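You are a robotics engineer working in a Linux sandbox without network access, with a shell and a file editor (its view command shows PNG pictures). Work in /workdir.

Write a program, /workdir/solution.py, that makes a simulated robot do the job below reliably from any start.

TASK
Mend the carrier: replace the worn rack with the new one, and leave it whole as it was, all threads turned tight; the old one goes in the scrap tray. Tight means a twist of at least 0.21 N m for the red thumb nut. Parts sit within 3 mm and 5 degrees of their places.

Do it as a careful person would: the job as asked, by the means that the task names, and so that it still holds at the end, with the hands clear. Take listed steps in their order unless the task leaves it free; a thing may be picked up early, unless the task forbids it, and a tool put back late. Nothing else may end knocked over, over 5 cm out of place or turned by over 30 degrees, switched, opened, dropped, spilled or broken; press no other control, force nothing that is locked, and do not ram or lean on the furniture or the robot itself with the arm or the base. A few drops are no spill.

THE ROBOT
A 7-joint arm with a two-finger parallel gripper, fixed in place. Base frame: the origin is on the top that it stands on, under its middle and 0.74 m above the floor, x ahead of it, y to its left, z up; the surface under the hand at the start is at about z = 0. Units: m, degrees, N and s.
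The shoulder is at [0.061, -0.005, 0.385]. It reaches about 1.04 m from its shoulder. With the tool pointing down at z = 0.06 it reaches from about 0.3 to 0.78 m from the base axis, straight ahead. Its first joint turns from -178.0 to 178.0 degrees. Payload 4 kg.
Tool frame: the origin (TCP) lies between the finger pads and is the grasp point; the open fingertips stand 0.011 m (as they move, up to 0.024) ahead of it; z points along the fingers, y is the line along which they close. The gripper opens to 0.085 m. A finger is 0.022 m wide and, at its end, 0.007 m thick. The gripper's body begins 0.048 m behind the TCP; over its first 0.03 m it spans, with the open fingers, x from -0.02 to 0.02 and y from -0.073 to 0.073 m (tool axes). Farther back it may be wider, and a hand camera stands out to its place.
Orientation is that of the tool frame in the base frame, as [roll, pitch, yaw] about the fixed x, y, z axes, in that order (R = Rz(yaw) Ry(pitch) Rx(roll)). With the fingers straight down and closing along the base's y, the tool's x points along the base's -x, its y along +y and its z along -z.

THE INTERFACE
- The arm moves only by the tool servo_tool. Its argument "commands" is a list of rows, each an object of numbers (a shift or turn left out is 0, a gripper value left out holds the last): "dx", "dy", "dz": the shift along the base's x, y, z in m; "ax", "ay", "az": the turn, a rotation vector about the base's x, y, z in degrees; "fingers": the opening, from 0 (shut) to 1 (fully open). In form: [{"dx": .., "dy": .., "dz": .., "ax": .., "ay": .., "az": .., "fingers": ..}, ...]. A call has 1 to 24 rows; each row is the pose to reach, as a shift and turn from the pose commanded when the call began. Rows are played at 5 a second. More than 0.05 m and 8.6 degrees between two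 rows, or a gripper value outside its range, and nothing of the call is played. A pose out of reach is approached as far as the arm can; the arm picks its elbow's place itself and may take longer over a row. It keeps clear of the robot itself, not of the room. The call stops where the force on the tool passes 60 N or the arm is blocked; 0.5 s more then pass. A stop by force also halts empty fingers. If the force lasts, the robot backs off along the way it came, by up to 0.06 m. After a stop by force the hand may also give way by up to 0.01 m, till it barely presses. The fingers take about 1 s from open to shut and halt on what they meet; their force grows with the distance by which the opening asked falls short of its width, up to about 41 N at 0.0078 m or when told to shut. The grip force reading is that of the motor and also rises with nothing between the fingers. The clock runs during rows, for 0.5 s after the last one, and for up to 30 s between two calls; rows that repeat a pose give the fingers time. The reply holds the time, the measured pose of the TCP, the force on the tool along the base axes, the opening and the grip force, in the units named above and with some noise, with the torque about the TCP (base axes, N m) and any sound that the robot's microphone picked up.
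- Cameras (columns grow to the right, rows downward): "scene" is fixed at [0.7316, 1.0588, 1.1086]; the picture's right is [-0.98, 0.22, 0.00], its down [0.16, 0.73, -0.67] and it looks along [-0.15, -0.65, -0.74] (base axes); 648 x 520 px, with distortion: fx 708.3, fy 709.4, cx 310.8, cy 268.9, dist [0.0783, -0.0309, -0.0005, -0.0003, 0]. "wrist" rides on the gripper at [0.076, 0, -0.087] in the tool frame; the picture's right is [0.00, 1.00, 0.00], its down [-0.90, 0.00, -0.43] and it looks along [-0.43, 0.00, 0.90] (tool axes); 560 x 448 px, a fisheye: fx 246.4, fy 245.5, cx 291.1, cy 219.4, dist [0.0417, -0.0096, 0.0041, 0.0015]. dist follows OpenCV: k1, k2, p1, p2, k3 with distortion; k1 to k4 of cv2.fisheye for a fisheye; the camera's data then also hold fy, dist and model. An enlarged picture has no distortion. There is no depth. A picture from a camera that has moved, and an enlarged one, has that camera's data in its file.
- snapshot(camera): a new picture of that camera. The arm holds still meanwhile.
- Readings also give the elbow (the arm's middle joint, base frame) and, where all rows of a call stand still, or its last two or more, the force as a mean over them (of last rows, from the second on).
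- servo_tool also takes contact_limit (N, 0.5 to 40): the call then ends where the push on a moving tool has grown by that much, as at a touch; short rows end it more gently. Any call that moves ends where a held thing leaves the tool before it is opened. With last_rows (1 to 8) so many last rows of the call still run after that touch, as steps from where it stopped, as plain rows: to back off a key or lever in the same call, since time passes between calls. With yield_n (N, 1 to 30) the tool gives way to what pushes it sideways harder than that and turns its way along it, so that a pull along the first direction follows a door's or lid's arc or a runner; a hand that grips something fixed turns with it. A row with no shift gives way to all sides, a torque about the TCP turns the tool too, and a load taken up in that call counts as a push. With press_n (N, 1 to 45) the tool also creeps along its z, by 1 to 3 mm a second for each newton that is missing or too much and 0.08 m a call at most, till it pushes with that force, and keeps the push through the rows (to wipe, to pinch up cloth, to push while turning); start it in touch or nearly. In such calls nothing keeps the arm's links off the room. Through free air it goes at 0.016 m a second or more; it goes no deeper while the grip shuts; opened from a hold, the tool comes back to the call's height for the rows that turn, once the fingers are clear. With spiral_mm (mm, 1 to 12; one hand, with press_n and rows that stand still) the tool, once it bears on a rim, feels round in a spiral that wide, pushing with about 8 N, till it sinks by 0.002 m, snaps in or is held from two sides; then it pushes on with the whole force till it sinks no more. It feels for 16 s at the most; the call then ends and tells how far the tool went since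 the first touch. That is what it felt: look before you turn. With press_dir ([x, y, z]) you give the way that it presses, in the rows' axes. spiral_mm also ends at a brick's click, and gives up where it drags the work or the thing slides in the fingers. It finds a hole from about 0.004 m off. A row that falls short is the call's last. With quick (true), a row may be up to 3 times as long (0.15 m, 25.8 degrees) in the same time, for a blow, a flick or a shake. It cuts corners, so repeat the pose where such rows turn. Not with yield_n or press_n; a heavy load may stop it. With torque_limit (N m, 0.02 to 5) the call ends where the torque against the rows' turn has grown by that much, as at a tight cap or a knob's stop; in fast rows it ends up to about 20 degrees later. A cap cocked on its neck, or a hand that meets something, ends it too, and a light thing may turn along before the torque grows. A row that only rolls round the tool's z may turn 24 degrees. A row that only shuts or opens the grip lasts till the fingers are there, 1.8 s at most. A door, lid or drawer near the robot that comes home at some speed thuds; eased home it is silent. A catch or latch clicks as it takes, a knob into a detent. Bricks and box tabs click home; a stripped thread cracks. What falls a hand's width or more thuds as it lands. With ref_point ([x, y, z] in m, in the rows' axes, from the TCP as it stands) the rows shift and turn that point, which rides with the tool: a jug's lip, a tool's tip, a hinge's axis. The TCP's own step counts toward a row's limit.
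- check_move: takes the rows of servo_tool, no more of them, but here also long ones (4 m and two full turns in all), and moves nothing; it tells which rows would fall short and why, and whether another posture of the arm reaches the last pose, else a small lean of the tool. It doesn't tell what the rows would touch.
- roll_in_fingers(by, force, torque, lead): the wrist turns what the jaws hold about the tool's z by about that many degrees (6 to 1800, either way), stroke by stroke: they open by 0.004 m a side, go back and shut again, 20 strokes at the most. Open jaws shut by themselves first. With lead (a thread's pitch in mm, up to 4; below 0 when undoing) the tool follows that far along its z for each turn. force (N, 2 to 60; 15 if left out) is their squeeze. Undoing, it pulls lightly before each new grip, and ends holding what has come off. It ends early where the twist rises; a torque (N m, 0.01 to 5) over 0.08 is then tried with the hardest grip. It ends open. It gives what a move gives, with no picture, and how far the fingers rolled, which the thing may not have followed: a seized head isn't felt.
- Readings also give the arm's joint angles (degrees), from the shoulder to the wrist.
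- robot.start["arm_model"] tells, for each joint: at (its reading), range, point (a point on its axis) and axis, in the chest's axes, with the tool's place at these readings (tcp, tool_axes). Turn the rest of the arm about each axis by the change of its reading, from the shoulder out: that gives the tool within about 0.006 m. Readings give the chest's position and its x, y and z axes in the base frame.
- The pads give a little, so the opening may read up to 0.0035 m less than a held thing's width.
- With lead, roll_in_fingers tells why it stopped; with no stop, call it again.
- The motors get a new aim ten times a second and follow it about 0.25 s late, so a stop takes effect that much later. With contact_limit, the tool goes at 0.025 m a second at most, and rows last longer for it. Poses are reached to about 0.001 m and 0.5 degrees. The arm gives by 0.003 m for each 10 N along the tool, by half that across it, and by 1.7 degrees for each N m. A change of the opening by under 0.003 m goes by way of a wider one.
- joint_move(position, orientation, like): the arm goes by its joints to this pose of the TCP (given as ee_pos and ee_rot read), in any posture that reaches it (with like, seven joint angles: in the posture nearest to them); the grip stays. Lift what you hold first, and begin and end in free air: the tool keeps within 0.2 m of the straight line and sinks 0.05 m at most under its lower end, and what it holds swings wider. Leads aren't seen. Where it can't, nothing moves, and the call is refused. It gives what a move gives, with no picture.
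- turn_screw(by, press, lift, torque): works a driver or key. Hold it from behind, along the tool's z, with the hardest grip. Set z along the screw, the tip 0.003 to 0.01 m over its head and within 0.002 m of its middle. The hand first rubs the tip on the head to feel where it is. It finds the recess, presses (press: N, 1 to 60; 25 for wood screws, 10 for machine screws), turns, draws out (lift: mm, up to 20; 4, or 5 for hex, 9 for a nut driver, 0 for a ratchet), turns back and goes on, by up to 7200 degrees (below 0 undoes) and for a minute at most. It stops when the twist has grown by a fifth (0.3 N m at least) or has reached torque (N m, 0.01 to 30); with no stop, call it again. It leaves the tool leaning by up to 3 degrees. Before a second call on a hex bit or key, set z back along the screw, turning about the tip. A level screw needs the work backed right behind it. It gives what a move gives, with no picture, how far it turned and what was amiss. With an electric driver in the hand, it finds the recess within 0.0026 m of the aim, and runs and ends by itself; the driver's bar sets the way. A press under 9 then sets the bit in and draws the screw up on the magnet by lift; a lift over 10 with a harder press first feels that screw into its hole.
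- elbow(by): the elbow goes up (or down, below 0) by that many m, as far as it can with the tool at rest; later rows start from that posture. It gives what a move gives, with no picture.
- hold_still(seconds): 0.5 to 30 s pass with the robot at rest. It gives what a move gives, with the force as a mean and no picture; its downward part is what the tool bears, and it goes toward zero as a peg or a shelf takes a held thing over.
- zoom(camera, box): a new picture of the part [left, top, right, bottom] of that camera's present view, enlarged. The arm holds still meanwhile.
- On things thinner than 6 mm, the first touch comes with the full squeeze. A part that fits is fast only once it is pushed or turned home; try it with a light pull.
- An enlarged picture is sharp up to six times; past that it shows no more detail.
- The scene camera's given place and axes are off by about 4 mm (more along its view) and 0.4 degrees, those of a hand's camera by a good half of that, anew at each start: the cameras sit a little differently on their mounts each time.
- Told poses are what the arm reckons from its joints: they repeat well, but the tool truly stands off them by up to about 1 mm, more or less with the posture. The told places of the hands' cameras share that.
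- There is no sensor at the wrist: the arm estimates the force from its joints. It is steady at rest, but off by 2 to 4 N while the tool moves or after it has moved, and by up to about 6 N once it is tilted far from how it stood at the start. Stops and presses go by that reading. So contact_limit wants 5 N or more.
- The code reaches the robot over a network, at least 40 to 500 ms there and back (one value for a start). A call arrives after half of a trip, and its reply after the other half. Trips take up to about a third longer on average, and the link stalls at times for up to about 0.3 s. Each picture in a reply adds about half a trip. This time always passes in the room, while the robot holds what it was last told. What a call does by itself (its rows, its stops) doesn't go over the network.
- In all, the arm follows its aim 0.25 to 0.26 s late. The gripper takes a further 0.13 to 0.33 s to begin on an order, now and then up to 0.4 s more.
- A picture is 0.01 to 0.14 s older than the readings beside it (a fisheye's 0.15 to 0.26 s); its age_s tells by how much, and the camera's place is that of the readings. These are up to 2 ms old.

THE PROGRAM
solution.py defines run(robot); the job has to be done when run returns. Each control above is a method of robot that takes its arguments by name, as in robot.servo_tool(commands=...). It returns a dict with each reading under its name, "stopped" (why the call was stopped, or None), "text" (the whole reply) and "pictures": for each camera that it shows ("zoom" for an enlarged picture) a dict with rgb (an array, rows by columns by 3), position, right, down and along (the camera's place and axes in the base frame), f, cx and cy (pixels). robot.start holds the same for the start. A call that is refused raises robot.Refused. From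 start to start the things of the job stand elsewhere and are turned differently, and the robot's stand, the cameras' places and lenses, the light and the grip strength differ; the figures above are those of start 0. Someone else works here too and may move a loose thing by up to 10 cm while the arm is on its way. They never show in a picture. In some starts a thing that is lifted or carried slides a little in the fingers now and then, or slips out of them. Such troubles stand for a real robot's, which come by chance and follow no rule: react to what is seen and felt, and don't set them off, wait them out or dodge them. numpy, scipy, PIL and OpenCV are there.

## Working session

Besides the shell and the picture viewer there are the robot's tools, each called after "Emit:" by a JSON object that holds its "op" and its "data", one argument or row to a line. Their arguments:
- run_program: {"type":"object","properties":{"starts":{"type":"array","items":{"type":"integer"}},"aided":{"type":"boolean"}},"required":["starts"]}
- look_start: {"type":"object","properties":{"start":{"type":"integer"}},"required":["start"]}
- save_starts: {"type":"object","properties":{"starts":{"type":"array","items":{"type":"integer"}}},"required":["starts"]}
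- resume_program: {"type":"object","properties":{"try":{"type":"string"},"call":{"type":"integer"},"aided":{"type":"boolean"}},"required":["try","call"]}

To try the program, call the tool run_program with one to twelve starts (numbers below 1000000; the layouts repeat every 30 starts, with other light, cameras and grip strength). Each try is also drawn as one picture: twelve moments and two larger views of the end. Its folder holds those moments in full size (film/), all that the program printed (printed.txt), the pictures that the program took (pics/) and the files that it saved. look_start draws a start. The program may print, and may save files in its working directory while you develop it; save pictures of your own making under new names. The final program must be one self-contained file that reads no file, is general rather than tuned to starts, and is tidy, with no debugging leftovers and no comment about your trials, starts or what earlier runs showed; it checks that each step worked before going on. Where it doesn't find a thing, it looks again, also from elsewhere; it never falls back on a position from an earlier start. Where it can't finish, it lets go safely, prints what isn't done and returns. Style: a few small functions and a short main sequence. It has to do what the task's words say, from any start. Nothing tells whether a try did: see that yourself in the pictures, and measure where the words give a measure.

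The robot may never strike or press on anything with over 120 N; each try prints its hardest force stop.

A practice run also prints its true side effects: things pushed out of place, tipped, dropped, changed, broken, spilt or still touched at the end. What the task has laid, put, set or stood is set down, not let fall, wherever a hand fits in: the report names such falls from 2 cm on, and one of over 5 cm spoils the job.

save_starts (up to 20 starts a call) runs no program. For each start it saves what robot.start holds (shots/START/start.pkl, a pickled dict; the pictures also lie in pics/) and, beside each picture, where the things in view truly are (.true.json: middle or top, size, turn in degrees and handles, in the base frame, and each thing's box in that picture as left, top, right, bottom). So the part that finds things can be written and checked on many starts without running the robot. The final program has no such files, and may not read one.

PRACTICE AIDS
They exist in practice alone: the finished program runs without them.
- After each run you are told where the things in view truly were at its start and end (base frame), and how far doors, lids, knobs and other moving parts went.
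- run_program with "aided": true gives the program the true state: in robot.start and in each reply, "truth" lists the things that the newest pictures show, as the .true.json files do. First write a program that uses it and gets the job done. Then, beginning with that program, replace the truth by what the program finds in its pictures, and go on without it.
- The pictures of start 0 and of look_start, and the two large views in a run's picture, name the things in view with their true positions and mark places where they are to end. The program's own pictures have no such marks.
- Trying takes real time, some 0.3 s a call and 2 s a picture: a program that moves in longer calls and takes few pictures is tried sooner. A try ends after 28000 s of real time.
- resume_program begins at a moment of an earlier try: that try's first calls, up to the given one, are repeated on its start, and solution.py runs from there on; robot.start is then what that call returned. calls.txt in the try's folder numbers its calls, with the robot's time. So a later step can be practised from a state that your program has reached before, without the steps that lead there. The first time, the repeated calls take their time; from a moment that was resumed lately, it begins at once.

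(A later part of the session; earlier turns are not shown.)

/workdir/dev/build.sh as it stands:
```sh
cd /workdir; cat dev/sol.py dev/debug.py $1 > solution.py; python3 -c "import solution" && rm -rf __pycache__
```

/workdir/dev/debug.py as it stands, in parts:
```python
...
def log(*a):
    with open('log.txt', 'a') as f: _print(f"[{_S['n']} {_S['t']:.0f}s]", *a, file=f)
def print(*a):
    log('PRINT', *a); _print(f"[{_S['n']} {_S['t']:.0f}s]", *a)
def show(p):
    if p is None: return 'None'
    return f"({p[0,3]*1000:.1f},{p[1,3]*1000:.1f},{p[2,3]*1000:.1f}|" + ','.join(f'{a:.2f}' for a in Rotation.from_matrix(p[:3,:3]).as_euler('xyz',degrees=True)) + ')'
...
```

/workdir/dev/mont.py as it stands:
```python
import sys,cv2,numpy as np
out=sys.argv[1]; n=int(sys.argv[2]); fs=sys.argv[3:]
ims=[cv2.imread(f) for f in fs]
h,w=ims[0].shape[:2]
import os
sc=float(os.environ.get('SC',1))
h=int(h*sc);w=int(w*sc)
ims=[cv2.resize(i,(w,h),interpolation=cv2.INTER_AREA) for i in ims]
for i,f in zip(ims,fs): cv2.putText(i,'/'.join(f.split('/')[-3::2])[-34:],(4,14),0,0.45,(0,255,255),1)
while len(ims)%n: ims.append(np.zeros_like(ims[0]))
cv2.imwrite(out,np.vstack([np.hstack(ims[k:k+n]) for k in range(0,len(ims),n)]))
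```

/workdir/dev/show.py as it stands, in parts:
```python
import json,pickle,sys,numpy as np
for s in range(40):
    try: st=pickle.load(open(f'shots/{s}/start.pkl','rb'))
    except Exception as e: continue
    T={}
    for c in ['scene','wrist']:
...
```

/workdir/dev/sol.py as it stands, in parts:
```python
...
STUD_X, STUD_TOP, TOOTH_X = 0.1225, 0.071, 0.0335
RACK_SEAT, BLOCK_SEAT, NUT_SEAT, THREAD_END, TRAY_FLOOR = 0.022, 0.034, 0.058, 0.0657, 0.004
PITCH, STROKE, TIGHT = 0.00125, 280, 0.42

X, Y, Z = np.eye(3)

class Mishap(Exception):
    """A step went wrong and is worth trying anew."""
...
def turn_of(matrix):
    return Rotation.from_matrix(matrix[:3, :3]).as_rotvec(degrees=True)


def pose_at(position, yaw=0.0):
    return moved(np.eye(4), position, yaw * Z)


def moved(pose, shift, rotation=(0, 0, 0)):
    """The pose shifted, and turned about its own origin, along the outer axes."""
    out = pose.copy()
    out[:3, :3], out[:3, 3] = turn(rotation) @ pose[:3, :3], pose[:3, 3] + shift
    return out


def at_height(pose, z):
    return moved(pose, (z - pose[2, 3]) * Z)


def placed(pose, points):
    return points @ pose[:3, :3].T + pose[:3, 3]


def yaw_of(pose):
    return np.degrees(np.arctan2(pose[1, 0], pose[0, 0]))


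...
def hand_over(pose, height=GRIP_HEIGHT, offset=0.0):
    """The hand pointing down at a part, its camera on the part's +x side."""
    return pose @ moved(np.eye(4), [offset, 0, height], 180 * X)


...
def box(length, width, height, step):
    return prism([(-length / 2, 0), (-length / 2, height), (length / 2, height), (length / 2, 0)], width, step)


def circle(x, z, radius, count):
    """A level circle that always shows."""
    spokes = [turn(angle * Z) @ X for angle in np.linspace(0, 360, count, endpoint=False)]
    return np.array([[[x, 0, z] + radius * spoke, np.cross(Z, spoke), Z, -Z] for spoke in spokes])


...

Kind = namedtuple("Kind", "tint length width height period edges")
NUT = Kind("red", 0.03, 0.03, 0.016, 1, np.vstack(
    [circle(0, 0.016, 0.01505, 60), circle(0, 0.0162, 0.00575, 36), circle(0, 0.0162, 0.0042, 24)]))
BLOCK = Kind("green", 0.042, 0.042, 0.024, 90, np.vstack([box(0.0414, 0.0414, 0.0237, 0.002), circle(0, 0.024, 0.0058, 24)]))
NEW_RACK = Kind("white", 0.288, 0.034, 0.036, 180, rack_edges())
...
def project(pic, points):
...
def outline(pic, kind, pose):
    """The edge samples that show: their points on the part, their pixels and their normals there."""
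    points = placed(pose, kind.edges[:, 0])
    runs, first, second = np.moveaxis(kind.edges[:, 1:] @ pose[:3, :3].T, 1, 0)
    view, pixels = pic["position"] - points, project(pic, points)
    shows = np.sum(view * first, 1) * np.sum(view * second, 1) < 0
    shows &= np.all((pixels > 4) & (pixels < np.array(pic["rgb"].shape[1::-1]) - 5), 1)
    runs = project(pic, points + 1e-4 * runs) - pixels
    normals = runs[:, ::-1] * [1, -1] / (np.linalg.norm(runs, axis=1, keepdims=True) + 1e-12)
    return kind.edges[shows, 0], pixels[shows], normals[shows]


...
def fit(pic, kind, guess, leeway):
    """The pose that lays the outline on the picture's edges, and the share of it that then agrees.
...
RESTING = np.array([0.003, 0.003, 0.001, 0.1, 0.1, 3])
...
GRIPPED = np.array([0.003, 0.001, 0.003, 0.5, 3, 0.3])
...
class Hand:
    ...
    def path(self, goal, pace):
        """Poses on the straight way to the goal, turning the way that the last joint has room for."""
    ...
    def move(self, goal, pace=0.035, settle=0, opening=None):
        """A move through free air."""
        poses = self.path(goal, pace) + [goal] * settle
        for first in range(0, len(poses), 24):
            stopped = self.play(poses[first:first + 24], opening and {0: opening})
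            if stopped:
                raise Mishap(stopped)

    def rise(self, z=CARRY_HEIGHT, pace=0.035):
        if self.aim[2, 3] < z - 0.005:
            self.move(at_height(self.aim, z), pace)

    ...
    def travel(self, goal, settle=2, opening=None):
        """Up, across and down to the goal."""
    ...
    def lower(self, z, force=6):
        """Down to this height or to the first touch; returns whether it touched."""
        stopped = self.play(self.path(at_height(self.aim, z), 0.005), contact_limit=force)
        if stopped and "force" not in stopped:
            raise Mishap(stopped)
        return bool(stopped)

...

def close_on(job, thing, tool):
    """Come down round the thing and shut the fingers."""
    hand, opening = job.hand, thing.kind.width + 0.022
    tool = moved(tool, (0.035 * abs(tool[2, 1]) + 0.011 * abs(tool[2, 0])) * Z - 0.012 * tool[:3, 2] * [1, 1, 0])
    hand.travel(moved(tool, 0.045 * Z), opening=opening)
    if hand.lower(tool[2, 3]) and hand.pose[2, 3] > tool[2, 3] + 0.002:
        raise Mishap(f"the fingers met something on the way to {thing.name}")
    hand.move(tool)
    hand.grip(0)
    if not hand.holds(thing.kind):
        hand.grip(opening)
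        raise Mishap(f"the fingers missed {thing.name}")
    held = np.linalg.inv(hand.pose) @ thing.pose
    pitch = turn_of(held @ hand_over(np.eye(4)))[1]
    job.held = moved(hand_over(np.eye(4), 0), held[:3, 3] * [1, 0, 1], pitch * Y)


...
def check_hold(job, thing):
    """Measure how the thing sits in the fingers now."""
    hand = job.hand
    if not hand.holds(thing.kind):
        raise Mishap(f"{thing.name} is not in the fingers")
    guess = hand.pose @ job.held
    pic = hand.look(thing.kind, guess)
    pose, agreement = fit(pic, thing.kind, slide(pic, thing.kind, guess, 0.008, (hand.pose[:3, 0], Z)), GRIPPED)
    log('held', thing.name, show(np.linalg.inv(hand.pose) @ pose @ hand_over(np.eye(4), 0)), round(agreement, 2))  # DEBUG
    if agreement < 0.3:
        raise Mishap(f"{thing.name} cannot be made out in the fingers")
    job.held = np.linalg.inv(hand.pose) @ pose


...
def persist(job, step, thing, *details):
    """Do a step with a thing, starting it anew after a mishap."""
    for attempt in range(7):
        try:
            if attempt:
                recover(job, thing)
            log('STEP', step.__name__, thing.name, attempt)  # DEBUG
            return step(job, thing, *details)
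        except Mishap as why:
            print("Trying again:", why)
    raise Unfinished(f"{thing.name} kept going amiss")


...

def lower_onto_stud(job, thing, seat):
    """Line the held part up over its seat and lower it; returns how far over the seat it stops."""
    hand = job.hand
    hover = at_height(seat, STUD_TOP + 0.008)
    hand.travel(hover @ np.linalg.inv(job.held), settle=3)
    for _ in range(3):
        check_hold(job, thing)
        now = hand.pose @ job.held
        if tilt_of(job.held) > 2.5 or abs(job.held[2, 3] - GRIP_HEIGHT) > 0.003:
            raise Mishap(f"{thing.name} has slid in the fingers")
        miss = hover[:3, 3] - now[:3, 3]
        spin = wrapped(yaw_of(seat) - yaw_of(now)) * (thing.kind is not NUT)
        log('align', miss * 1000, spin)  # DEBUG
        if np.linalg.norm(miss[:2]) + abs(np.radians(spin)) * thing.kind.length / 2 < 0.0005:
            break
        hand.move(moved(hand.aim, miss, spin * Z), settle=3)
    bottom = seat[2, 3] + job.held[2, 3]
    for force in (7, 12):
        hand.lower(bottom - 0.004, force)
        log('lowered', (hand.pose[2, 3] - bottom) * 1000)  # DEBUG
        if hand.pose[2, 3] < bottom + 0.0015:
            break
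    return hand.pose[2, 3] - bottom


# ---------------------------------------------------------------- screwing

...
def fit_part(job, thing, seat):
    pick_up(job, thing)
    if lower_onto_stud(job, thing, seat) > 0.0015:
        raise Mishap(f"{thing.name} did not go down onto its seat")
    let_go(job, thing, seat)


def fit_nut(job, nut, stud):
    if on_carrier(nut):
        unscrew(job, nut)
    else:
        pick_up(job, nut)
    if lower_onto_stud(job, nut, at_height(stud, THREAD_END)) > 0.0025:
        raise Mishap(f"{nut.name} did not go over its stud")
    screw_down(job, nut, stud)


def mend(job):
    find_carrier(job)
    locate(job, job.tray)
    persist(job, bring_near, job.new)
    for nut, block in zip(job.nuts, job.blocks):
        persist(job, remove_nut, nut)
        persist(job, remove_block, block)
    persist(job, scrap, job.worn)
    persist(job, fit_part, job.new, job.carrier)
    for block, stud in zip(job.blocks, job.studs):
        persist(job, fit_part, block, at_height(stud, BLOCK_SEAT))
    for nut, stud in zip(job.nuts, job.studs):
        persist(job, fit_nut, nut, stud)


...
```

```bash
cd /workdir && cd runs/010_start0 && SC=0.8 python3 ../../dev/mont.py /tmp/m.png 3 fit017_*.jpg fit019_*.jpg fit026_*.jpg fit028_*.jpg fit029_*.jpg fit033_*.jpg; cd ../..; for s in 14 7 2; do echo == $s; grep -E 'held|PRINT|lowered|STEP' runs/010_start$s/log.txt | grep -v '##' | cut -c1-150 | head -42 | tail -36; done
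```

```text
== 14
[95 238s] STEP remove_block the near block 0
[102 251s] held the near block (-1.9,0.7,30.1|0.10,1.67,-0.06) 0.84
[106 260s] STEP remove_nut the far nut 0
[138 382s] held the far nut (0.7,0.5,27.2|0.20,0.87,0.00) 0.89
[142 390s] STEP remove_block the far block 0
[149 403s] held the far block (-0.8,0.7,30.0|-0.29,1.73,-0.15) 0.86
[153 412s] STEP scrap the worn rack 0
[163 433s] held the worn rack (-31.1,0.6,29.0|0.02,0.62,0.15) 0.55
[167 442s] STEP fit_part the new rack 0
[177 460s] held the new rack (-30.3,-7.6,29.9|13.18,4.25,0.54) 0.4
[177 460s] PRINT Trying again: the new rack has slid in the fingers
[180 465s] held the new rack (-21.0,-7.7,28.2|13.14,9.00,1.63) 0.44
[184 474s] STEP fit_part the new rack 1
[194 490s] held the new rack (-28.9,-7.4,27.7|13.53,5.93,0.75) 0.44
[194 490s] PRINT Trying again: the new rack has slid in the fingers
[197 494s] held the new rack (-19.5,-7.8,28.1|13.27,9.06,1.54) 0.44
[201 503s] STEP fit_part the new rack 2
[211 520s] held the new rack (-29.2,-7.6,29.2|13.15,4.10,0.36) 0.39
[211 520s] PRINT Trying again: the new rack has slid in the fingers
[214 524s] held the new rack (-29.6,-9.1,29.5|13.19,4.28,0.38) 0.36
[218 534s] STEP fit_part the new rack 3
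[228 550s] held the new rack (-31.6,-1.6,33.6|1.19,2.08,-0.22) 0.19
[228 550s] PRINT Trying again: the new rack cannot be made out in the fingers
[231 554s] held the new rack (-31.9,-6.9,24.1|13.05,1.13,-0.42) 0.36
[235 564s] STEP fit_part the new rack 4
[245 580s] held the new rack (-31.5,-6.9,24.7|13.06,1.74,-0.29) 0.36
[245 580s] PRINT Trying again: the new rack has slid in the fingers
[248 584s] held the new rack (-30.1,-8.4,29.4|13.43,4.28,0.36) 0.38
[252 593s] STEP fit_part the new rack 5
[262 610s] held the new rack (-30.0,-7.7,29.0|13.20,4.48,0.45) 0.3
[262 610s] PRINT Trying again: the new rack has slid in the fingers
[265 615s] held the new rack (-29.7,-8.0,29.8|13.31,4.16,0.40) 0.37
[269 625s] STEP fit_part the new rack 6
[279 642s] held the new rack (-30.4,-7.7,28.2|13.47,6.39,0.78) 0.44
[279 642s] PRINT Trying again: the new rack has slid in the fingers
[279 642s] PRINT Not done: the new rack kept going amiss
== 7
[113 286s] held the far nut (0.8,0.2,28.0|0.13,0.65,0.00) 0.89
[117 293s] STEP remove_block the far block 0
[124 304s] held the far block (-1.3,-0.2,30.7|0.32,2.86,0.28) 0.79
[128 310s] STEP scrap the worn rack 0
[138 328s] held the worn rack (34.0,-0.2,29.0|0.22,0.62,-0.18) 0.66
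[142 336s] STEP fit_part the new rack 0
[152 354s] held the new rack (-34.2,-0.1,27.8|0.70,0.05,-0.14) 0.56
[154 356s] held the new rack (-34.3,-0.3,27.6|0.71,-0.00,-0.16) 0.56
[156 357s] held the new rack (-34.2,-0.1,27.7|0.70,0.01,-0.15) 0.56
[158 363s] lowered -0.05929732671276777
[160 365s] STEP fit_part the near block 0
[171 380s] held the near block (-0.6,0.5,31.1|-0.22,2.95,0.05) 0.71
[171 380s] PRINT Trying again: the near block has slid in the fingers
[174 382s] held the near block (-0.2,0.2,30.7|0.02,2.79,0.37) 0.78
[178 389s] STEP fit_part the near block 1
[189 403s] held the near block (-0.1,0.4,31.2|0.07,2.35,-0.20) 0.75
[189 403s] PRINT Trying again: the near block has slid in the fingers
[192 406s] held the near block (-0.0,0.3,30.5|-0.59,2.51,-0.85) 0.76
[196 413s] STEP fit_part the near block 2
[207 427s] held the near block (-0.4,0.2,31.2|-0.06,2.73,-0.25) 0.76
[207 427s] PRINT Trying again: the near block has slid in the fingers
[210 430s] held the near block (0.2,0.1,30.7|0.23,2.93,0.11) 0.77
[214 437s] STEP fit_part the near block 3
[225 450s] held the near block (-0.2,0.4,31.2|-0.20,2.51,-0.13) 0.67
[225 450s] PRINT Trying again: the near block has slid in the fingers
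[228 453s] held the near block (-0.2,0.2,31.1|0.13,2.36,0.25) 0.78
[232 459s] STEP fit_part the near block 4
[243 473s] held the near block (0.0,0.6,31.1|-0.06,2.51,0.11) 0.71
[243 473s] PRINT Trying again: the near block has slid in the fingers
[246 476s] held the near block (0.0,0.1,30.8|0.03,3.11,0.41) 0.86
[250 483s] STEP fit_part the near block 5
[261 496s] held the near block (-0.2,0.0,36.6|1.07,0.85,1.03) 0.76
[261 496s] PRINT Trying again: the near block has slid in the fingers
[264 499s] held the near block (-0.5,0.4,37.0|-0.50,0.82,-0.35) 0.77
[268 506s] STEP fit_part the near block 6
[279 520s] held the near block (-0.2,0.6,31.1|-0.53,2.45,-0.19) 0.71
== 2
[112 280s] held the far nut (1.6,-0.0,27.4|-0.15,0.62,-0.00) 0.9
[116 286s] STEP remove_block the far block 0
[123 297s] held the far block (-1.0,0.0,29.5|-0.13,1.62,0.12) 0.85
[127 304s] STEP scrap the worn rack 0
[137 323s] held the worn rack (-32.9,-0.2,28.5|-0.17,-0.12,-0.03) 0.57
[141 330s] STEP fit_part the new rack 0
[151 346s] held the new rack (-34.0,-0.4,27.0|0.04,-0.70,-0.14) 0.55
[153 348s] held the new rack (-33.7,-0.1,26.8|0.02,-0.65,-0.07) 0.54
[155 350s] held the new rack (-33.7,-0.2,27.3|0.05,-0.68,-0.07) 0.55
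[157 355s] lowered 0.14858015887366655
[159 357s] STEP fit_part the near block 0
[170 372s] held the near block (-0.1,0.1,29.2|-0.48,1.31,-0.15) 0.75
[172 373s] held the near block (-0.1,0.0,29.1|-0.36,1.35,-0.11) 0.71
[174 375s] held the near block (0.0,-0.0,29.2|-0.43,1.40,-0.09) 0.71
[175 377s] lowered 21.870232609194698
[176 378s] lowered 21.77023260919471
[176 378s] PRINT Trying again: the near block did not go down onto its seat
[179 381s] held the near block (-0.2,0.1,29.3|-0.26,1.64,-0.15) 0.72
[183 388s] STEP fit_part the near block 1
[194 402s] held the near block (-0.8,-0.0,30.1|-0.59,1.32,0.11) 0.78
[195 404s] lowered 21.30383799177972
[196 405s] lowered 21.30383799177972
[196 405s] PRINT Trying again: the near block did not go down onto its seat
[199 408s] held the near block (-0.6,-0.1,29.8|-0.39,1.58,0.10) 0.79
[203 415s] STEP fit_part the near block 2
[214 428s] held the near block (0.8,0.2,29.6|-0.47,1.42,-0.07) 0.79
[216 430s] held the near block (0.9,-0.0,29.9|-0.51,1.61,-0.16) 0.71
[217 432s] lowered 21.559361072696305
[218 434s] lowered 21.459361072696304
[218 434s] PRINT Trying again: the near block did not go down onto its seat
[221 437s] held the near block (1.6,0.5,29.5|-0.32,1.90,-0.23) 0.71
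[225 443s] STEP fit_part the near block 3
[236 457s] held the near block (-0.2,-0.1,29.6|-0.35,1.73,-0.11) 0.75
[238 459s] held the near block (0.1,0.3,29.5|-0.45,1.79,-0.28) 0.67
[240 461s] held the near block (-0.2,-0.2,29.7|-0.38,1.74,-0.17) 0.77
[242 465s] lowered 21.813816199970677
```

View /tmp/m.png

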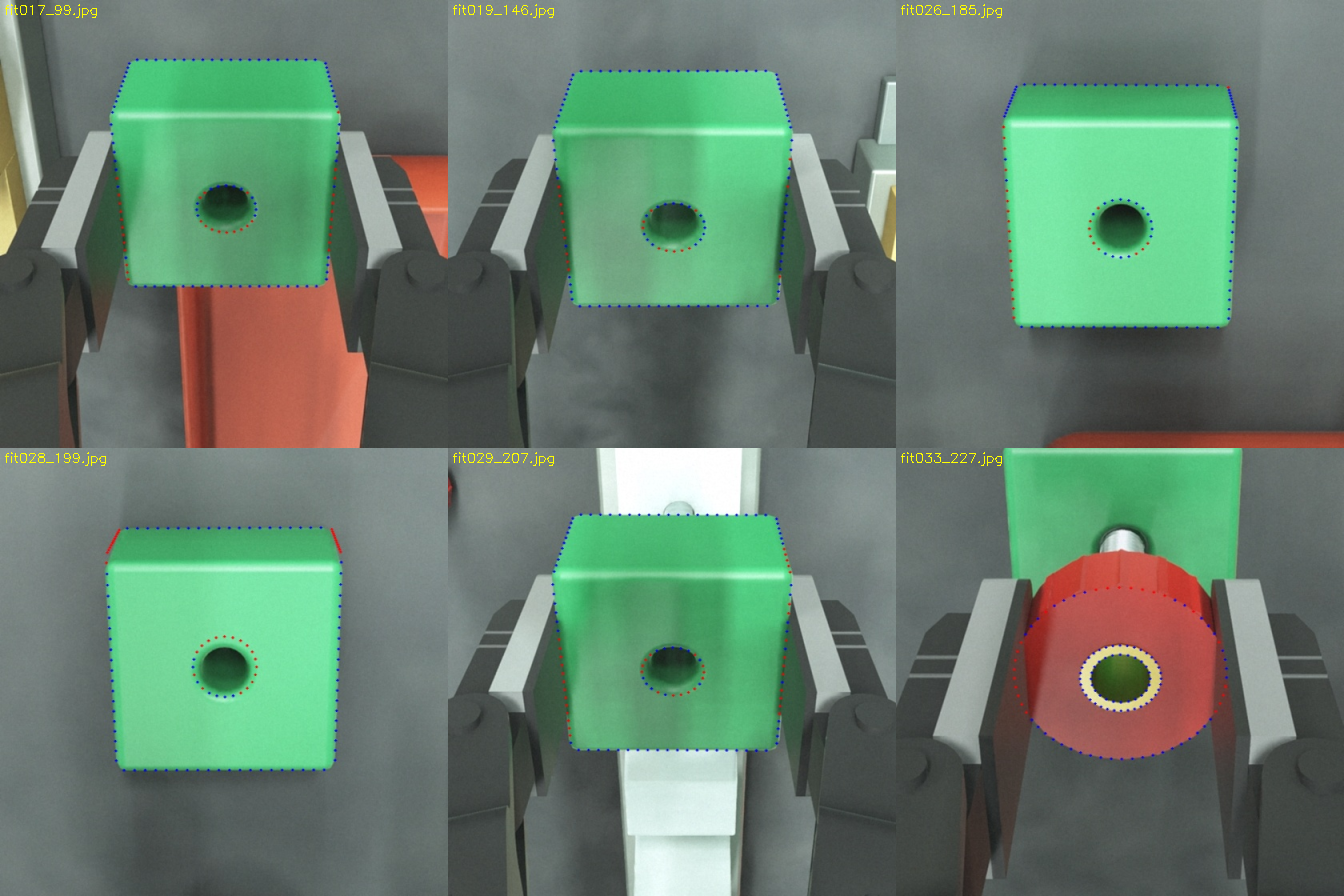

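```bash
cd /workdir && awk -F'[][ ]' '$2>=36 && $2<=62' runs/010_start14/log.txt | cut -c1-215 | sed 's/|T:[^|]*//; s/|MF:[^|]*//' ; echo; awk -F'[][ ]' '$2>=167 && $2<=178' runs/010_start14/log.txt | cut -c1-215| sed 's/|T:[^|]*//; s/|MF:[^|]*//'; echo; awk -F'[][ ]' '$2>=172 && $2<=176' runs/010_start2/log.txt | cut -c1-235
```

```text
[36 70s] ## servo 4 pos:[0.7904,0.3093,0.1158]|rot:[-164.8,-0.5,-65.7]|F:[-0.6,0.7,0.5]|op:0.0563|ff:0.1|q:[26.0,75.3,14.4,29.1,-15.5,61.3,-84.0]
[37 72s] ## servo 3 pos:[0.7907,0.3085,0.0827]|rot:[-164.8,-0.4,-65.7]|F:[0.5,-0.4,0.7]|op:0.0563|ff:0.1|q:[25.9,77.8,14.2,29.5,-15.7,58.4,-83.8]
[38 75s] ## servo 10 pos:[0.7905,0.3085,0.0364]|rot:[-164.9,-0.4,-65.7]|F:[0.3,-0.4,-0.7]|op:0.0563|ff:0.1|q:[25.7,82.0,14.0,28.3,-16.0,55.4,-83.8]
[39 76s] ## servo 1 pos:[0.7906,0.3087,0.037]|rot:[-164.9,-0.4,-65.7]|F:[0.4,0.1,-0.6]|op:0.0563|ff:0.1|q:[25.7,82.0,14.0,28.3,-16.0,55.4,-83.8]
[40 78s] ## servo 1 pos:[0.7903,0.3084,0.0376]|rot:[-165.0,-0.4,-65.7]|F:[0.4,0.0,2.3]|op:0.0385|ff:36.9|q:[25.7,82.0,14.0,28.1,-16.0,55.7,-83.9]
[41 81s] ## servo 4 pos:[0.7905,0.309,0.1155]|rot:[-164.9,-0.3,-65.7]|F:[1.3,1.1,-1.0]|op:0.0367|ff:36.4|q:[25.8,75.5,14.2,28.7,-15.4,61.6,-84.0]
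[42 84s] ## servo 16 pos:[0.7014,0.2221,0.1158]|rot:[-174.1,-4.1,4.8]|F:[1.0,0.1,0.8]|op:0.0|ff:29.6|q:[15.6,63.2,-2.8,55.9,-3.0,55.8,-10.2]|stopped in row 11:the held thing left the tool; the c
[42 84s] PRINT Trying again: stopped in row 11: the held thing left the tool; the commanded pose is now the measured one
[43 87s] ## servo 1 pos:[0.7012,0.2217,0.1151]|rot:[-174.2,-4.1,4.8]|F:[0.9,0.3,0.3]|op:0.0851|ff:0.0|q:[15.7,63.2,-2.7,55.8,-3.0,55.8,-10.3]
[43 87s] STEP bring_near the new rack 1
[44 89s] ## servo 6 pos:[0.7696,0.2318,0.199]|rot:[-178.3,-6.6,4.7]|F:[-0.1,0.0,1.0]|op:0.0851|ff:0.0|q:[18.1,70.2,0.8,23.5,-0.9,79.4,-12.9]
[45 89s] spot white 0.62 (759.9,232.6,0.0|0.00,0.00,130.00)
[45 89s] fit12 white (759.9,230.0,-0.3|0.09,0.05,-51.44) q=0.47 n=303 ERR [ 1.9 -0.   0.7] yaw -0.4 tilt 90
[45 89s] located the new rack (759.9,230.0,0.0|0.00,0.00,-51.44)
[46 93s] ## servo 10 pos:[0.7801,0.2032,0.1991]|rot:[-173.5,-2.5,-51.6]|F:[-0.7,-0.3,1.1]|op:0.0851|ff:0.1|q:[16.8,70.4,6.9,23.0,-7.0,79.7,-65.5]
[47 93s] spot white 0.65 (757.8,236.0,0.0|0.00,0.00,128.00)
[47 93s] fit13 white (764.7,230.3,3.4|9.83,-0.07,-51.45) q=0.61 n=293 ERR [ 4.3 -1.6  4.1] yaw -0.4 tilt 90
[47 93s] located the new rack (764.7,230.3,0.0|0.00,0.00,-51.45)
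[48 96s] ## servo 4 pos:[0.7433,0.2558,0.1141]|rot:[-178.2,-0.8,-51.7]|F:[-1.1,-0.3,1.4]|op:0.0563|ff:0.0|q:[21.8,76.8,7.3,23.6,-7.0,77.8,-70.5]
[49 98s] ## servo 4 pos:[0.7425,0.256,0.0728]|rot:[-178.2,-0.7,-51.6]|F:[-0.5,0.8,0.9]|op:0.0563|ff:0.1|q:[21.8,79.6,7.1,24.9,-7.2,73.8,-70.3]
[50 101s] ## servo 10 pos:[0.7426,0.2557,0.0274]|rot:[-178.2,-0.7,-51.6]|F:[-0.1,-0.6,0.2]|op:0.0563|ff:0.0|q:[21.7,83.7,7.1,23.6,-7.4,71.0,-70.3]
[51 102s] ## servo 1 pos:[0.7427,0.2558,0.0278]|rot:[-178.2,-0.7,-51.6]|F:[0.3,-0.6,0.5]|op:0.0563|ff:0.1|q:[21.7,83.7,7.1,23.6,-7.4,70.9,-70.3]
[52 104s] ## servo 1 pos:[0.7423,0.2556,0.0278]|rot:[-178.3,-0.7,-51.6]|F:[0.8,-1.3,0.7]|op:0.036|ff:37.1|q:[21.7,83.7,7.2,23.4,-7.4,71.2,-70.3]
[53 106s] ## servo 4 pos:[0.7426,0.2549,0.1139]|rot:[-178.3,-0.5,-51.6]|F:[0.9,-0.6,-0.6]|op:0.036|ff:36.9|q:[21.6,76.8,7.2,23.7,-7.2,77.9,-70.3]
[54 110s] ## servo 15 pos:[0.6511,0.1762,0.1141]|rot:[179.8,-0.7,44.5]|F:[1.2,1.0,-1.9]|op:0.036|ff:37.0|q:[10.8,59.0,-12.0,67.2,12.5,54.2,20.2]
[55 110s] fit14 white (673.7,207.2,90.4|12.26,-1.03,43.95) q=0.55 n=222 ERR [3.1 6.2 5. ] yaw -0.1 tilt 89
[55 110s] held the new rack (37.5,-6.4,24.2|12.46,0.33,0.55) 0.55
[56 112s] ## servo 2 pos:[0.6503,0.1721,0.0687]|rot:[167.7,0.6,45.3]|F:[-1.0,-0.5,-3.2]|op:0.036|ff:37.1|q:[20.8,60.4,-2.1,74.5,19.9,42.4,9.1]
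[57 115s] ## servo 11 pos:[0.65,0.1721,0.0311]|rot:[167.4,0.0,45.3]|F:[1.8,0.6,-1.1]|op:0.036|ff:36.5|q:[21.4,63.9,-1.0,75.0,20.6,37.7,7.6]|stopped in row 10:the force on the tool changed by as 
[57 115s] put down 5.835780962512169
[58 117s] ## servo 1 pos:[0.6498,0.172,0.0311]|rot:[167.6,0.6,45.3]|F:[0.3,0.4,0.2]|op:0.0465|ff:0.1|q:[21.3,64.2,-1.2,74.0,20.4,39.1,8.0]
[59 118s] ## servo 3 pos:[0.6487,0.1719,0.1147]|rot:[167.5,0.4,45.4]|F:[1.2,-0.2,-0.7]|op:0.0465|ff:0.1|q:[20.5,55.8,-2.8,75.0,19.4,46.2,10.3]
[59 118s] STEP remove_nut the near nut 0
[60 121s] ## servo 8 pos:[0.4538,0.1072,0.1307]|rot:[179.9,0.4,45.1]|F:[0.3,1.2,0.5]|op:0.0525|ff:0.0|q:[7.4,38.9,-11.1,113.0,14.6,29.8,16.2]
[61 124s] ## servo 10 pos:[0.4546,0.1074,0.0849]|rot:[180.0,0.5,45.1]|F:[-0.4,-0.3,0.7]|op:0.0525|ff:0.2|q:[9.2,44.8,-8.6,113.6,16.2,23.1,14.7]
[62 125s] ## servo 1 pos:[0.4548,0.1073,0.0854]|rot:[179.9,0.4,45.1]|F:[0.2,0.0,0.6]|op:0.0525|ff:0.0|q:[9.2,44.8,-8.6,113.6,16.2,23.1,14.7]

[167 442s] ## servo 3 pos:[0.4521,-0.0704,0.1151]|rot:[179.8,0.9,45.1]|F:[-0.9,0.6,-0.1]|op:0.0465|ff:0.1|q:[-32.2,45.0,-32.8,114.7,44.9,34.1,13.1]
[167 442s] STEP fit_part the new rack 0
[168 446s] ## servo 14 pos:[0.6981,0.2239,0.2]|rot:[179.9,0.3,45.1]|F:[0.6,0.5,-0.9]|op:0.0851|ff:0.0|q:[9.5,65.9,-35.3,40.4,32.6,80.4,13.2]
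[169 446s] spot white 0.58 (674.1,192.9,0.0|0.00,0.00,44.00)
[169 446s] fit21 white (675.5,194.7,1.1|5.41,-0.05,44.73) q=0.62 n=293 ERR [0.7 1.5 2. ] yaw -0.3 tilt 90
[169 446s] located the new rack (675.5,194.7,0.0|0.00,0.00,44.73)
[170 448s] ## servo 3 pos:[0.6992,0.2181,0.1154]|rot:[179.9,0.3,45.1]|F:[-0.8,0.0,1.6]|op:0.0563|ff:0.1|q:[8.1,71.4,-35.3,45.1,35.6,71.5,11.3]
[171 450s] ## servo 4 pos:[0.6986,0.2177,0.0721]|rot:[179.9,0.3,45.1]|F:[0.1,0.9,0.0]|op:0.0563|ff:0.1|q:[8.3,74.6,-34.1,45.9,36.1,67.5,10.9]
[172 453s] ## servo 10 pos:[0.6985,0.2182,0.0268]|rot:[179.9,0.4,45.1]|F:[-1.4,1.4,0.2]|op:0.0563|ff:0.2|q:[8.8,78.5,-32.8,45.1,36.5,64.1,10.9]
[173 454s] ## servo 1 pos:[0.6987,0.2181,0.0273]|rot:[179.9,0.3,45.1]|F:[-0.1,0.9,0.1]|op:0.0563|ff:0.1|q:[8.7,78.4,-32.8,45.2,36.5,64.0,10.9]
[174 456s] ## servo 1 pos:[0.6988,0.2183,0.0276]|rot:[179.8,0.3,45.1]|F:[-0.3,1.3,1.4]|op:0.036|ff:36.7|q:[8.8,78.4,-32.8,45.2,36.5,64.0,10.8]
[175 458s] ## servo 4 pos:[0.6987,0.2179,0.1154]|rot:[179.9,0.2,45.1]|F:[-1.4,1.1,-2.3]|op:0.036|ff:36.6|q:[7.8,71.3,-35.9,45.5,36.1,71.3,11.0]
[176 460s] ## servo 7 pos:[0.5635,0.2162,0.1064]|rot:[179.9,0.5,45.0]|F:[-0.1,-0.2,-2.7]|op:0.036|ff:37.0|q:[5.3,57.7,-33.4,83.0,37.2,51.1,-5.4]
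[177 460s] fit22 white (536.5,199.9,76.8|13.08,-3.75,44.47) q=0.40 n=313 ERR [-0.5  4.2 -1.7] yaw -0.5 tilt 90
[177 460s] held the new rack (-30.3,-7.6,29.9|13.18,4.25,0.54) 0.4
[177 460s] PRINT Trying again: the new rack has slid in the fingers
[178 463s] ## servo 1 pos:[0.564,0.2163,0.1151]|rot:[179.8,0.5,45.0]|F:[1.2,0.5,-2.7]|op:0.036|ff:36.9|q:[5.2,56.9,-33.8,82.8,36.7,52.0,-5.1]

[172 373s] fit23 green (348.6,143.2,78.7|-0.36,-1.55,45.11) q=0.71 n=126 ERR [-0.7 -1.  -2.3] yaw 0.1 tilt 0
[172 373s] held the near block (-0.1,0.0,29.1|-0.36,1.35,-0.11) 0.71
[172 373s] align [0.3432 0.6977 0.2624] -0.01929753493180897
[173 375s] ## servo 4 pos:[0.3485,0.1439,0.1076]|rot:[-180.0,-0.2,45.0]|F:[1.5,-1.1,0.0]|MF:[1.32,-1.13,0.01]|T:[0.15,0.1,-0.06]|op:0.0415|ff:34.5|q:[12.7,38.3,-18.3,129.9,41.2,17.1,-22.2]
[174 375s] fit24 green (348.6,144.0,78.4|-0.43,-1.60,45.09) q=0.71 n=126 ERR [-0.7 -1.2 -2.6] yaw 0.1 tilt 0
[174 375s] held the near block (0.0,-0.0,29.2|-0.43,1.40,-0.09) 0.71
[174 375s] align [ 0.318  -0.1299  0.6295] 0.003931277995434357
[175 377s] ## servo 10 pos:[0.3478,0.1433,0.0851]|rot:[-180.0,-0.2,45.0]|F:[-0.5,-1.1,1.5]|T:[0.15,-0.18,0.01]|op:0.0415|ff:34.0|q:[17.0,41.4,-12.5,130.5,43.9,11.7,-24.6]|stopped in row 7:the force on the tool changed by as much as was
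[175 377s] lowered 21.870232609194698
[176 378s] ## servo 6 pos:[0.3478,0.1432,0.085]|rot:[-180.0,-0.2,45.0]|F:[1.3,-1.6,1.6]|T:[0.07,-0.03,-0.09]|op:0.0415|ff:33.9|q:[17.0,41.5,-12.4,130.5,43.8,11.7,-24.6]|stopped in row 3:the force on the tool changed by as much as was a
[176 378s] lowered 21.77023260919471
[176 378s] PRINT Trying again: the near block did not go down onto its seat
```

```bash
cd /workdir && ls runs/010_start0/pics | head -12; ls runs/010_start0/pics | wc -l; sed -n 1,12p runs/010_start0/calls.txt | cut -c1-150; cat runs/010_start0/pics/$(ls runs/010_start0/pics | grep zoom | grep json | head -1) | tr -d ' \n' | cut -c1-600; du -sh runs; df -h . | tail -1
```

```text
000_scene.json
000_scene.png
000_wrist.json
000_wrist.png
004_wrist.json
004_wrist.png
008_wrist.json
008_wrist.png
009_zoom.json
009_zoom.png
010_zoom.json
010_zoom.png
106
1 5.1 s servo_tool
2 6.4 s elbow
3 6.8 s snapshot
4 8.9 s servo_tool
5 11.4 s servo_tool
6 11.8 s snapshot
7 12.6 s zoom
8 13.4 s zoom
9 16.1 s servo_tool
10 16.5 s zoom
11 20.0 s servo_tool
12 20.4 s zoom
{"position":[0.5848,0.2338,0.2488],"right":[0.6713,-0.7412,-0.001],"down":[-0.6682,-0.6058,0.4321],"along":[-0.3208,-0.2894,-0.9018],"f":1262.5,"cx":243.8,"cy":-387.4,"age_s":0.215}
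234M	runs
/dev/vda        252G  1.8G   80G   3% /
```

```bash
cd /workdir && python3 - <<'E'
s=open('dev/sol.py').read()
def rep(a,b):
    global s
    assert s.count(a)>=1,a
    s=s.replace(a,b,1)
rep('''Kind = namedtuple("Kind", "tint length width height period edges")''','''Kind = namedtuple("Kind", "tint length width height period edges rounding roll", defaults=(0, 0))''')
rep('''    points = placed(pose, kind.edges[:, 0])
    runs, first, second = np.moveaxis(kind.edges[:, 1:] @ pose[:3, :3].T, 1, 0)
    view, pixels = pic["position"] - points, project(pic, points)
    shows = np.sum(view * first, 1) * np.sum(view * second, 1) < 0
    shows &= np.all((pixels > 4) & (pixels < np.array(pic["rgb"].shape[1::-1]) - 5), 1)
    runs = project(pic, points + 1e-4 * runs) - pixels
''','''    points, runs, first, second = np.moveaxis(kind.edges, 1, 0)
    view = placed(np.linalg.inv(pose), np.array(pic["position"])) - points
    out = np.cross(runs, view)
    out *= np.sign(np.sum(out * (first + second), 1, keepdims=True)) / np.linalg.norm(out, axis=1, keepdims=True)
    points = points + kind.rounding * (out - first - second)
    pixels = project(pic, placed(pose, points))
    shows = np.sum(view * first, 1) * np.sum(view * second, 1) < 0
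    shows &= np.all((pixels > 4) & (pixels < np.array(pic["rgb"].shape[1::-1]) - 5), 1)
    runs = project(pic, placed(pose, points + 1e-4 * runs)) - pixels
''')
rep('return kind.edges[shows, 0], pixels[shows]','return points[shows], pixels[shows]')
open('dev/sol.py','w').write(s)
E
cat > dev/off.py <<'E'
import sys, glob, pickle, cv2, numpy as np
sys.path.insert(0,'/workdir/dev')
import sol
from sol import *
np.set_printoptions(precision=2, suppress=True, linewidth=200)
sol.log=lambda *a:None; sol.log_fit=lambda *a:None; sol.show=lambda p:None
def load(f):
    cam,tint,length,pose,ts=pickle.load(open(f,'rb'))[:5]
    d,n=f.rsplit('/',1); call=int(n[:-4].split('_')[1])
    g=glob.glob(f'{d}/pics/{call+1:03d}_*.png')[0]
    cam['rgb']=cv2.imread(g)[:,:,::-1].copy()
    return cam,tint,length,pose,ts
def draw(pic,kind,pose):
    im=pic['rgb'][:,:,::-1].copy()
    for p in outline(pic,kind,pose)[1]: cv2.circle(im,tuple(np.round(p*16).astype(int)),16,(255,0,0),-1,cv2.LINE_AA,4)
    return im
E
cat > /tmp/t1.py <<'E'
exec(open('/workdir/dev/off.py').read())
D=[load(f) for f in sorted(glob.glob('/workdir/runs/010_*/fit*.pkl'))]
D=[d for d in D if d[1]=='green' and d[4]]
held=[d for d in D if d[3][2,3]>0.05][::2]; rest=[d for d in D if d[3][2,3]<0.05]
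print(len(held),len(rest))
for r,hole in [(0.002,None),(0.0025,None),(0.003,None),(0.002,(0.0231,0.0047)),(0.0025,(0.0231,0.0047)),(0.0025,(0.0225,0.0045)),(0.0025,(0.024,0.005))]:
    e=box(0.042,0.042,0.024,0.002)
    if hole: e=np.vstack([e,circle(0,hole[0],hole[1],24)])
    K=BLOCK._replace(edges=e,rounding=r)
    for S,lee in ((held,GRIPPED),(rest,RESTING)):
        out=[]
        for pic,_,_,pose,ts in S:
            g=pose_at(pose[:3,3]+[0,0,.002] if lee is GRIPPED else [*pose[:2,3],0],yaw_of(pose))
            p,q=fit(pic,K,g,lee)
            c=placed(p,0.012*Z); t=min(ts,key=lambda t:np.linalg.norm(t['centre']-c))
            err=g[:3,:3].T@(c-t['centre'])*1000
            out.append([*err,turn_of(np.linalg.inv(g)@p)[1],q])
        print(r,hole,np.mean(out,0),np.std(out,0))
E
python3 /tmp/t1.py
```

```text
Traceback (most recent call last):
  File "/tmp/t1.py", line 2, in <module>
    D=[load(f) for f in sorted(glob.glob('/workdir/runs/010_*/fit*.pkl'))]
       ~~~~^^^
  File "<string>", line 10, in load
IndexError: list index out of range
```

```bash
cd /workdir && for s in 0 14 7 2; do ls runs/010_start$s/pics/*.png | wc -l; ls runs/010_start$s/pics | tail -2; ls runs/010_start$s/fit*.pkl | tail -1; done; ls runs/010_start0/pics/*.png | xargs -n1 basename | tr '\n' ' '; ls runs/010_start0/fit*.pkl | xargs -n1 basename | tr '\n' ' '
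```

```text
53
360_zoom.json
360_zoom.png
runs/010_start0/fit043_310.pkl
46
324_wrist.json
324_wrist.png
runs/010_start14/fit040_279.pkl
53
319_zoom.json
319_zoom.png
runs/010_start7/fit040_279.pkl
61
350_zoom.json
350_zoom.png
runs/010_start2/fit048_307.pkl
000_scene.png 000_wrist.png 004_wrist.png 008_wrist.png 009_zoom.png 010_zoom.png 012_zoom.png 015_zoom.png 018_zoom.png 022_zoom.png 023_scene.png 028_wrist.png 032_wrist.png 033_scene.png 037_wrist.png 041_wrist.png 043_wrist.png 051_wrist.png 053_wrist.png 056_wrist.png 067_wrist.png 115_zoom.png 127_zoom.png 170_zoom.png 182_zoom.png 189_wrist.png 198_wrist.png 204_wrist.png 213_wrist.png 215_wrist.png 217_wrist.png 224_wrist.png 225_zoom.png 233_zoom.png 239_wrist.png 240_zoom.png 248_zoom.png 250_zoom.png 252_zoom.png 260_wrist.png 261_zoom.png 269_zoom.png 271_zoom.png 273_zoom.png 302_zoom.png 308_zoom.png 312_wrist.png 313_zoom.png 321_zoom.png 323_zoom.png 325_zoom.png 354_zoom.png 360_zoom.png fit001_7.pkl fit002_8.pkl fit003_10.pkl fit004_12.pkl fit005_14.pkl fit006_17.pkl fit007_22.pkl fit008_25.pkl fit009_29.pkl fit010_32.pkl fit011_34.pkl fit012_40.pkl fit013_42.pkl fit014_44.pkl fit015_52.pkl fit016_88.pkl fit017_99.pkl fit018_135.pkl fit019_146.pkl fit020_152.pkl fit021_160.pkl fit022_166.pkl fit023_174.pkl fit024_176.pkl fit025_178.pkl fit026_185.pkl fit027_193.pkl fit028_199.pkl fit029_207.pkl fit030_209.pkl fit031_211.pkl fit032_219.pkl fit033_227.pkl fit034_229.pkl fit035_231.pkl fit036_257.pkl fit037_262.pkl fit038_267.pkl fit039_275.pkl fit040_277.pkl fit041_279.pkl fit042_305.pkl fit043_310.pkl 
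```

```bash
cd /workdir && python3 - <<'E'
s=open('dev/off.py').read()
s=s.replace('''    g=glob.glob(f'{d}/pics/{call+1:03d}_*.png')[0]
''','''    import json
    if d not in _J: _J[d]=[(j,json.load(open(j))) for j in sorted(glob.glob(f'{d}/pics/*.json')) if 'true' not in j]
    c=[(abs(J['cx']-cam['cx'])+abs(J['cy']-cam['cy'])+100*np.linalg.norm(np.array(J['position'])-cam['position'])+1e-3*abs(int(j.split('/')[-1][:3])-1.16*call),j) for j,J in _J[d] if int(j.split('/')[-1][:3])>call]
    g=min(c)[1][:-4]+'png'
''').replace('def load','_J={}\ndef load')
open('dev/off.py','w').write(s)
E
python3 /tmp/t1.py
```

```text
23 16
0.002 None [-0.95 -0.16 -1.38  1.14  0.82] [0.98 0.34 0.37 0.69 0.04]
0.002 None [-0.92 -0.3  -2.34 -0.59  1.  ] [0.92 0.35 0.16 0.2  0.  ]
0.0025 None [-0.46 -0.17 -0.77  1.96  0.8 ] [0.99 0.34 0.36 0.73 0.05]
0.0025 None [-0.6  -0.3  -1.74  0.09  0.99] [0.86 0.35 0.44 1.77 0.02]
0.003 None [ 0.05 -0.17 -0.11  2.67  0.76] [1.   0.35 0.37 0.73 0.06]
0.003 None [-0.31 -0.3  -1.1   0.15  0.99] [0.86 0.35 0.57 1.86 0.01]
0.002 (0.0231, 0.0047) [-0.95 -0.16 -1.31  0.65  0.8 ] [0.98 0.34 0.39 0.8  0.06]
0.002 (0.0231, 0.0047) [-0.91 -0.3  -2.32 -0.41  0.99] [0.91 0.35 0.17 0.06 0.01]
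0.0025 (0.0231, 0.0047) [-0.52 -0.17 -0.68  0.96  0.79] [0.94 0.33 0.35 0.8  0.06]
0.0025 (0.0231, 0.0047) [-0.63 -0.29 -1.48 -0.31  0.99] [0.91 0.35 0.17 0.12 0.  ]
0.0025 (0.0225, 0.0045) [-0.54 -0.16 -0.6   0.39  0.76] [0.9  0.33 0.32 0.8  0.04]
0.0025 (0.0225, 0.0045) [-0.64 -0.29 -1.47 -0.73  0.99] [0.91 0.35 0.17 0.34 0.01]
0.0025 (0.024, 0.005) [-0.48 -0.18 -0.76  1.7   0.75] [0.99 0.34 0.39 0.82 0.07]
0.0025 (0.024, 0.005) [-0.63 -0.29 -1.58 -0.07  0.95] [0.91 0.35 0.27 0.5  0.01]
```

```bash
cd /workdir && sed -i 's/^for r,hole in .*/for r,hole in [(0.003,(0.0225,0.0045)),(0.003,(0.022,0.0045)),(0.003,(0.0225,0.0048)),(0.003,(0.022,0.0048)),(0.003,(0.0215,0.0045)),(0.0035,(0.022,0.0046))]:/' /tmp/t1.py && cat >> /tmp/t1.py <<'E'
K=BLOCK._replace(edges=np.vstack([box(0.042,0.042,0.024,0.002),circle(0,0.022,0.0046,24)]),rounding=0.003)
pic,_,_,pose,ts=held[0]; p,q=fit(pic,K,pose_at(pose[:3,3]+[0,0,.002],yaw_of(pose)),GRIPPED); a=draw(pic,K,p)
pic,_,_,pose,ts=rest[3]; p,q=fit(pic,K,pose_at([*pose[:2,3],0],yaw_of(pose)),RESTING); b=draw(pic,K,p)
cv2.imwrite('/tmp/m.png',np.hstack([a[:,100:460],b[:,100:460]]))
E
python3 /tmp/t1.py
```

```text
23 16
0.003 (0.0225, 0.0045) [-0.13 -0.18  0.03  0.66  0.68] [0.87 0.34 0.31 0.79 0.09]
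0.003 (0.0225, 0.0045) [-0.37 -0.29 -0.83 -0.54  0.94] [0.91 0.35 0.34 0.41 0.07]
0.003 (0.022, 0.0045) [-0.12 -0.18  0.22 -0.38  0.61] [0.84 0.33 0.3  0.77 0.1 ]
0.003 (0.022, 0.0045) [-0.38 -0.29 -0.76 -1.26  0.95] [0.93 0.34 0.31 0.27 0.07]
0.003 (0.0225, 0.0048) [-0.11 -0.17  0.06  0.62  0.65] [0.88 0.33 0.34 1.53 0.1 ]
0.003 (0.0225, 0.0048) [-0.38 -0.29 -0.88 -1.57  0.94] [0.92 0.35 0.44 0.6  0.07]
0.003 (0.022, 0.0048) [-0.1  -0.14  0.18 -0.02  0.63] [0.88 0.35 0.39 1.79 0.12]
0.003 (0.022, 0.0048) [-0.42 -0.29 -0.81 -2.3   0.94] [0.95 0.34 0.47 0.56 0.07]
0.003 (0.0215, 0.0045) [-0.07 -0.08  0.47 -1.55  0.55] [0.82 0.37 0.29 0.74 0.06]
0.003 (0.0215, 0.0045) [-0.38 -0.29 -0.59 -1.97  0.98] [0.91 0.34 0.25 0.1  0.03]
0.0035 (0.022, 0.0046) [ 0.27 -0.18  0.88 -0.4   0.58] [0.86 0.33 0.33 0.75 0.07]
0.0035 (0.022, 0.0046) [-0.1  -0.29 -0.17 -1.91  0.97] [1.04 0.35 0.76 0.68 0.02]
```

View /tmp/m.png

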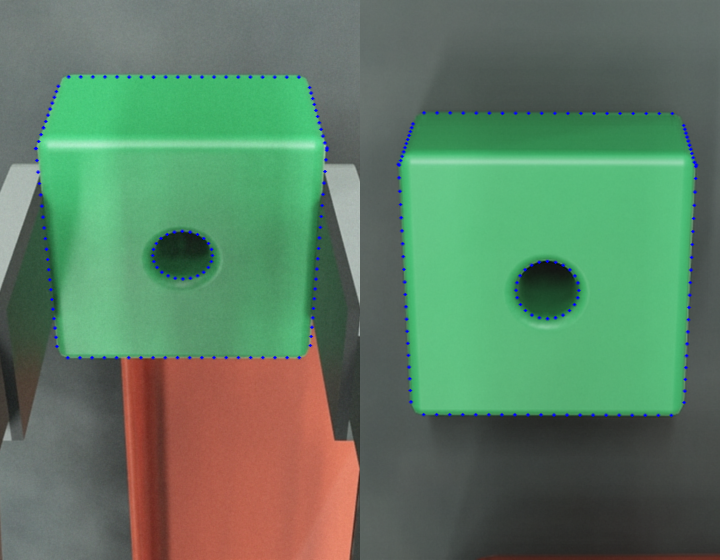

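```bash
cd /workdir && python3 - <<'E'
s=open('dev/sol.py').read()
def rep(a,b):
    global s
    assert s.count(a)>=1,a
    s=s.replace(a,b,1)
def cut(a,b,new):
    global s
    i=s.index(a); j=s.index(b,i) if b else len(s)
    s=s[:i]+new+s[j:]
rep('''np.vstack([box(0.0414, 0.0414, 0.0237, 0.002), circle(0, 0.024, 0.0058, 24)]))''','''np.vstack([box(0.042, 0.042, 0.024, 0.002), circle(0, 0.0225, 0.0045, 24)]), 0.0028)''')
rep('''    held = np.linalg.inv(hand.pose) @ thing.pose
    pitch = turn_of(held @ hand_over(np.eye(4)))[1]
    job.held = moved(hand_over(np.eye(4), 0), held[:3, 3] * [1, 0, 1], pitch * Y)
''','''    job.held = between_pads(hand, thing.kind, thing.pose)
''')
rep('''def close_on(''','''def between_pads(hand, kind, pose):
    """A gripped part's pose in the tool frame: the pads leave it free to slide and to pitch."""
    held = np.linalg.inv(hand.pose) @ pose
    pitch = turn_of(held @ hand_over(np.eye(4)))[1]
    shows = abs(np.radians(pitch)) * kind.length > 0.0015
    return moved(hand_over(np.eye(4), 0), held[:3, 3] * [1, 0, 1], pitch * shows * Y)


def close_on(''')
rep('''    job.held = np.linalg.inv(hand.pose) @ pose
''','''    job.held = between_pads(hand, thing.kind, pose)
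''')
cut('def lower_onto_stud','# ---------------------------------------------------------------- screwing','''def lower_onto_stud(job, thing, seat):
    """Line the held part up over its seat and lower it, trying a little to each side if it catches."""
    hand = job.hand
    for x, y, spin in NUDGES:
        aim = seat @ pose_at([x, y, 0], spin)
        hand.travel(at_height(aim, STUD_TOP + 0.017) @ np.linalg.inv(job.held), settle=1)
        check_hold(job, thing)
        hand.move(at_height(aim, STUD_TOP + 0.006) @ np.linalg.inv(job.held), pace=0.006, settle=2)
        log('align', show(np.linalg.inv(aim) @ hand.pose @ job.held))  # DEBUG
        bottom = (aim @ np.linalg.inv(job.held))[2, 3]
        touched = hand.lower(bottom - 0.005, 8)
        log('lowered', touched, (hand.pose[2, 3] - bottom) * 1000, show(np.linalg.inv(aim) @ hand.pose @ job.held))  # DEBUG
        if touched and abs(hand.pose[2, 3] - bottom) < 0.0025:
            return
        hand.rise(pace=0.008)
    raise Mishap(f"{thing.name} does not go down onto its seat")


''')
rep('''PITCH, STROKE, TIGHT = 0.00125, 280, 0.42
''','''PITCH, STROKE, TIGHT = 0.00125, 280, 0.42
NUDGES = [(0, 0, 0), (0.0013, 0, 0), (-0.0013, 0, 0), (0, 0.0013, 0), (0, -0.0013, 0), (0, 0, 0.5), (0, 0, -0.5)]
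''')
rep('''    if lower_onto_stud(job, thing, seat) > 0.0015:
        raise Mishap(f"{thing.name} did not go down onto its seat")
''','''    lower_onto_stud(job, thing, seat)
''')
rep('''    if lower_onto_stud(job, nut, at_height(stud, THREAD_END)) > 0.0025:
        raise Mishap(f"{nut.name} did not go over its stud")
''','''    lower_onto_stud(job, nut, at_height(stud, THREAD_END))
''')
rep('''    for block, stud in zip(job.blocks, job.studs):
        persist(job, fit_part, block, at_height(stud, BLOCK_SEAT))''','''    for block, stud, outward in zip(job.blocks, job.studs, (-X, X)):
        persist(job, fit_part, block, stud @ pose_at(0.0007 * outward + BLOCK_SEAT * Z))''')
rep("for attempt in range(7):","for attempt in range(4):")
open('dev/sol.py','w').write(s)
E
sh dev/build.sh
```

```text
(no output)
```

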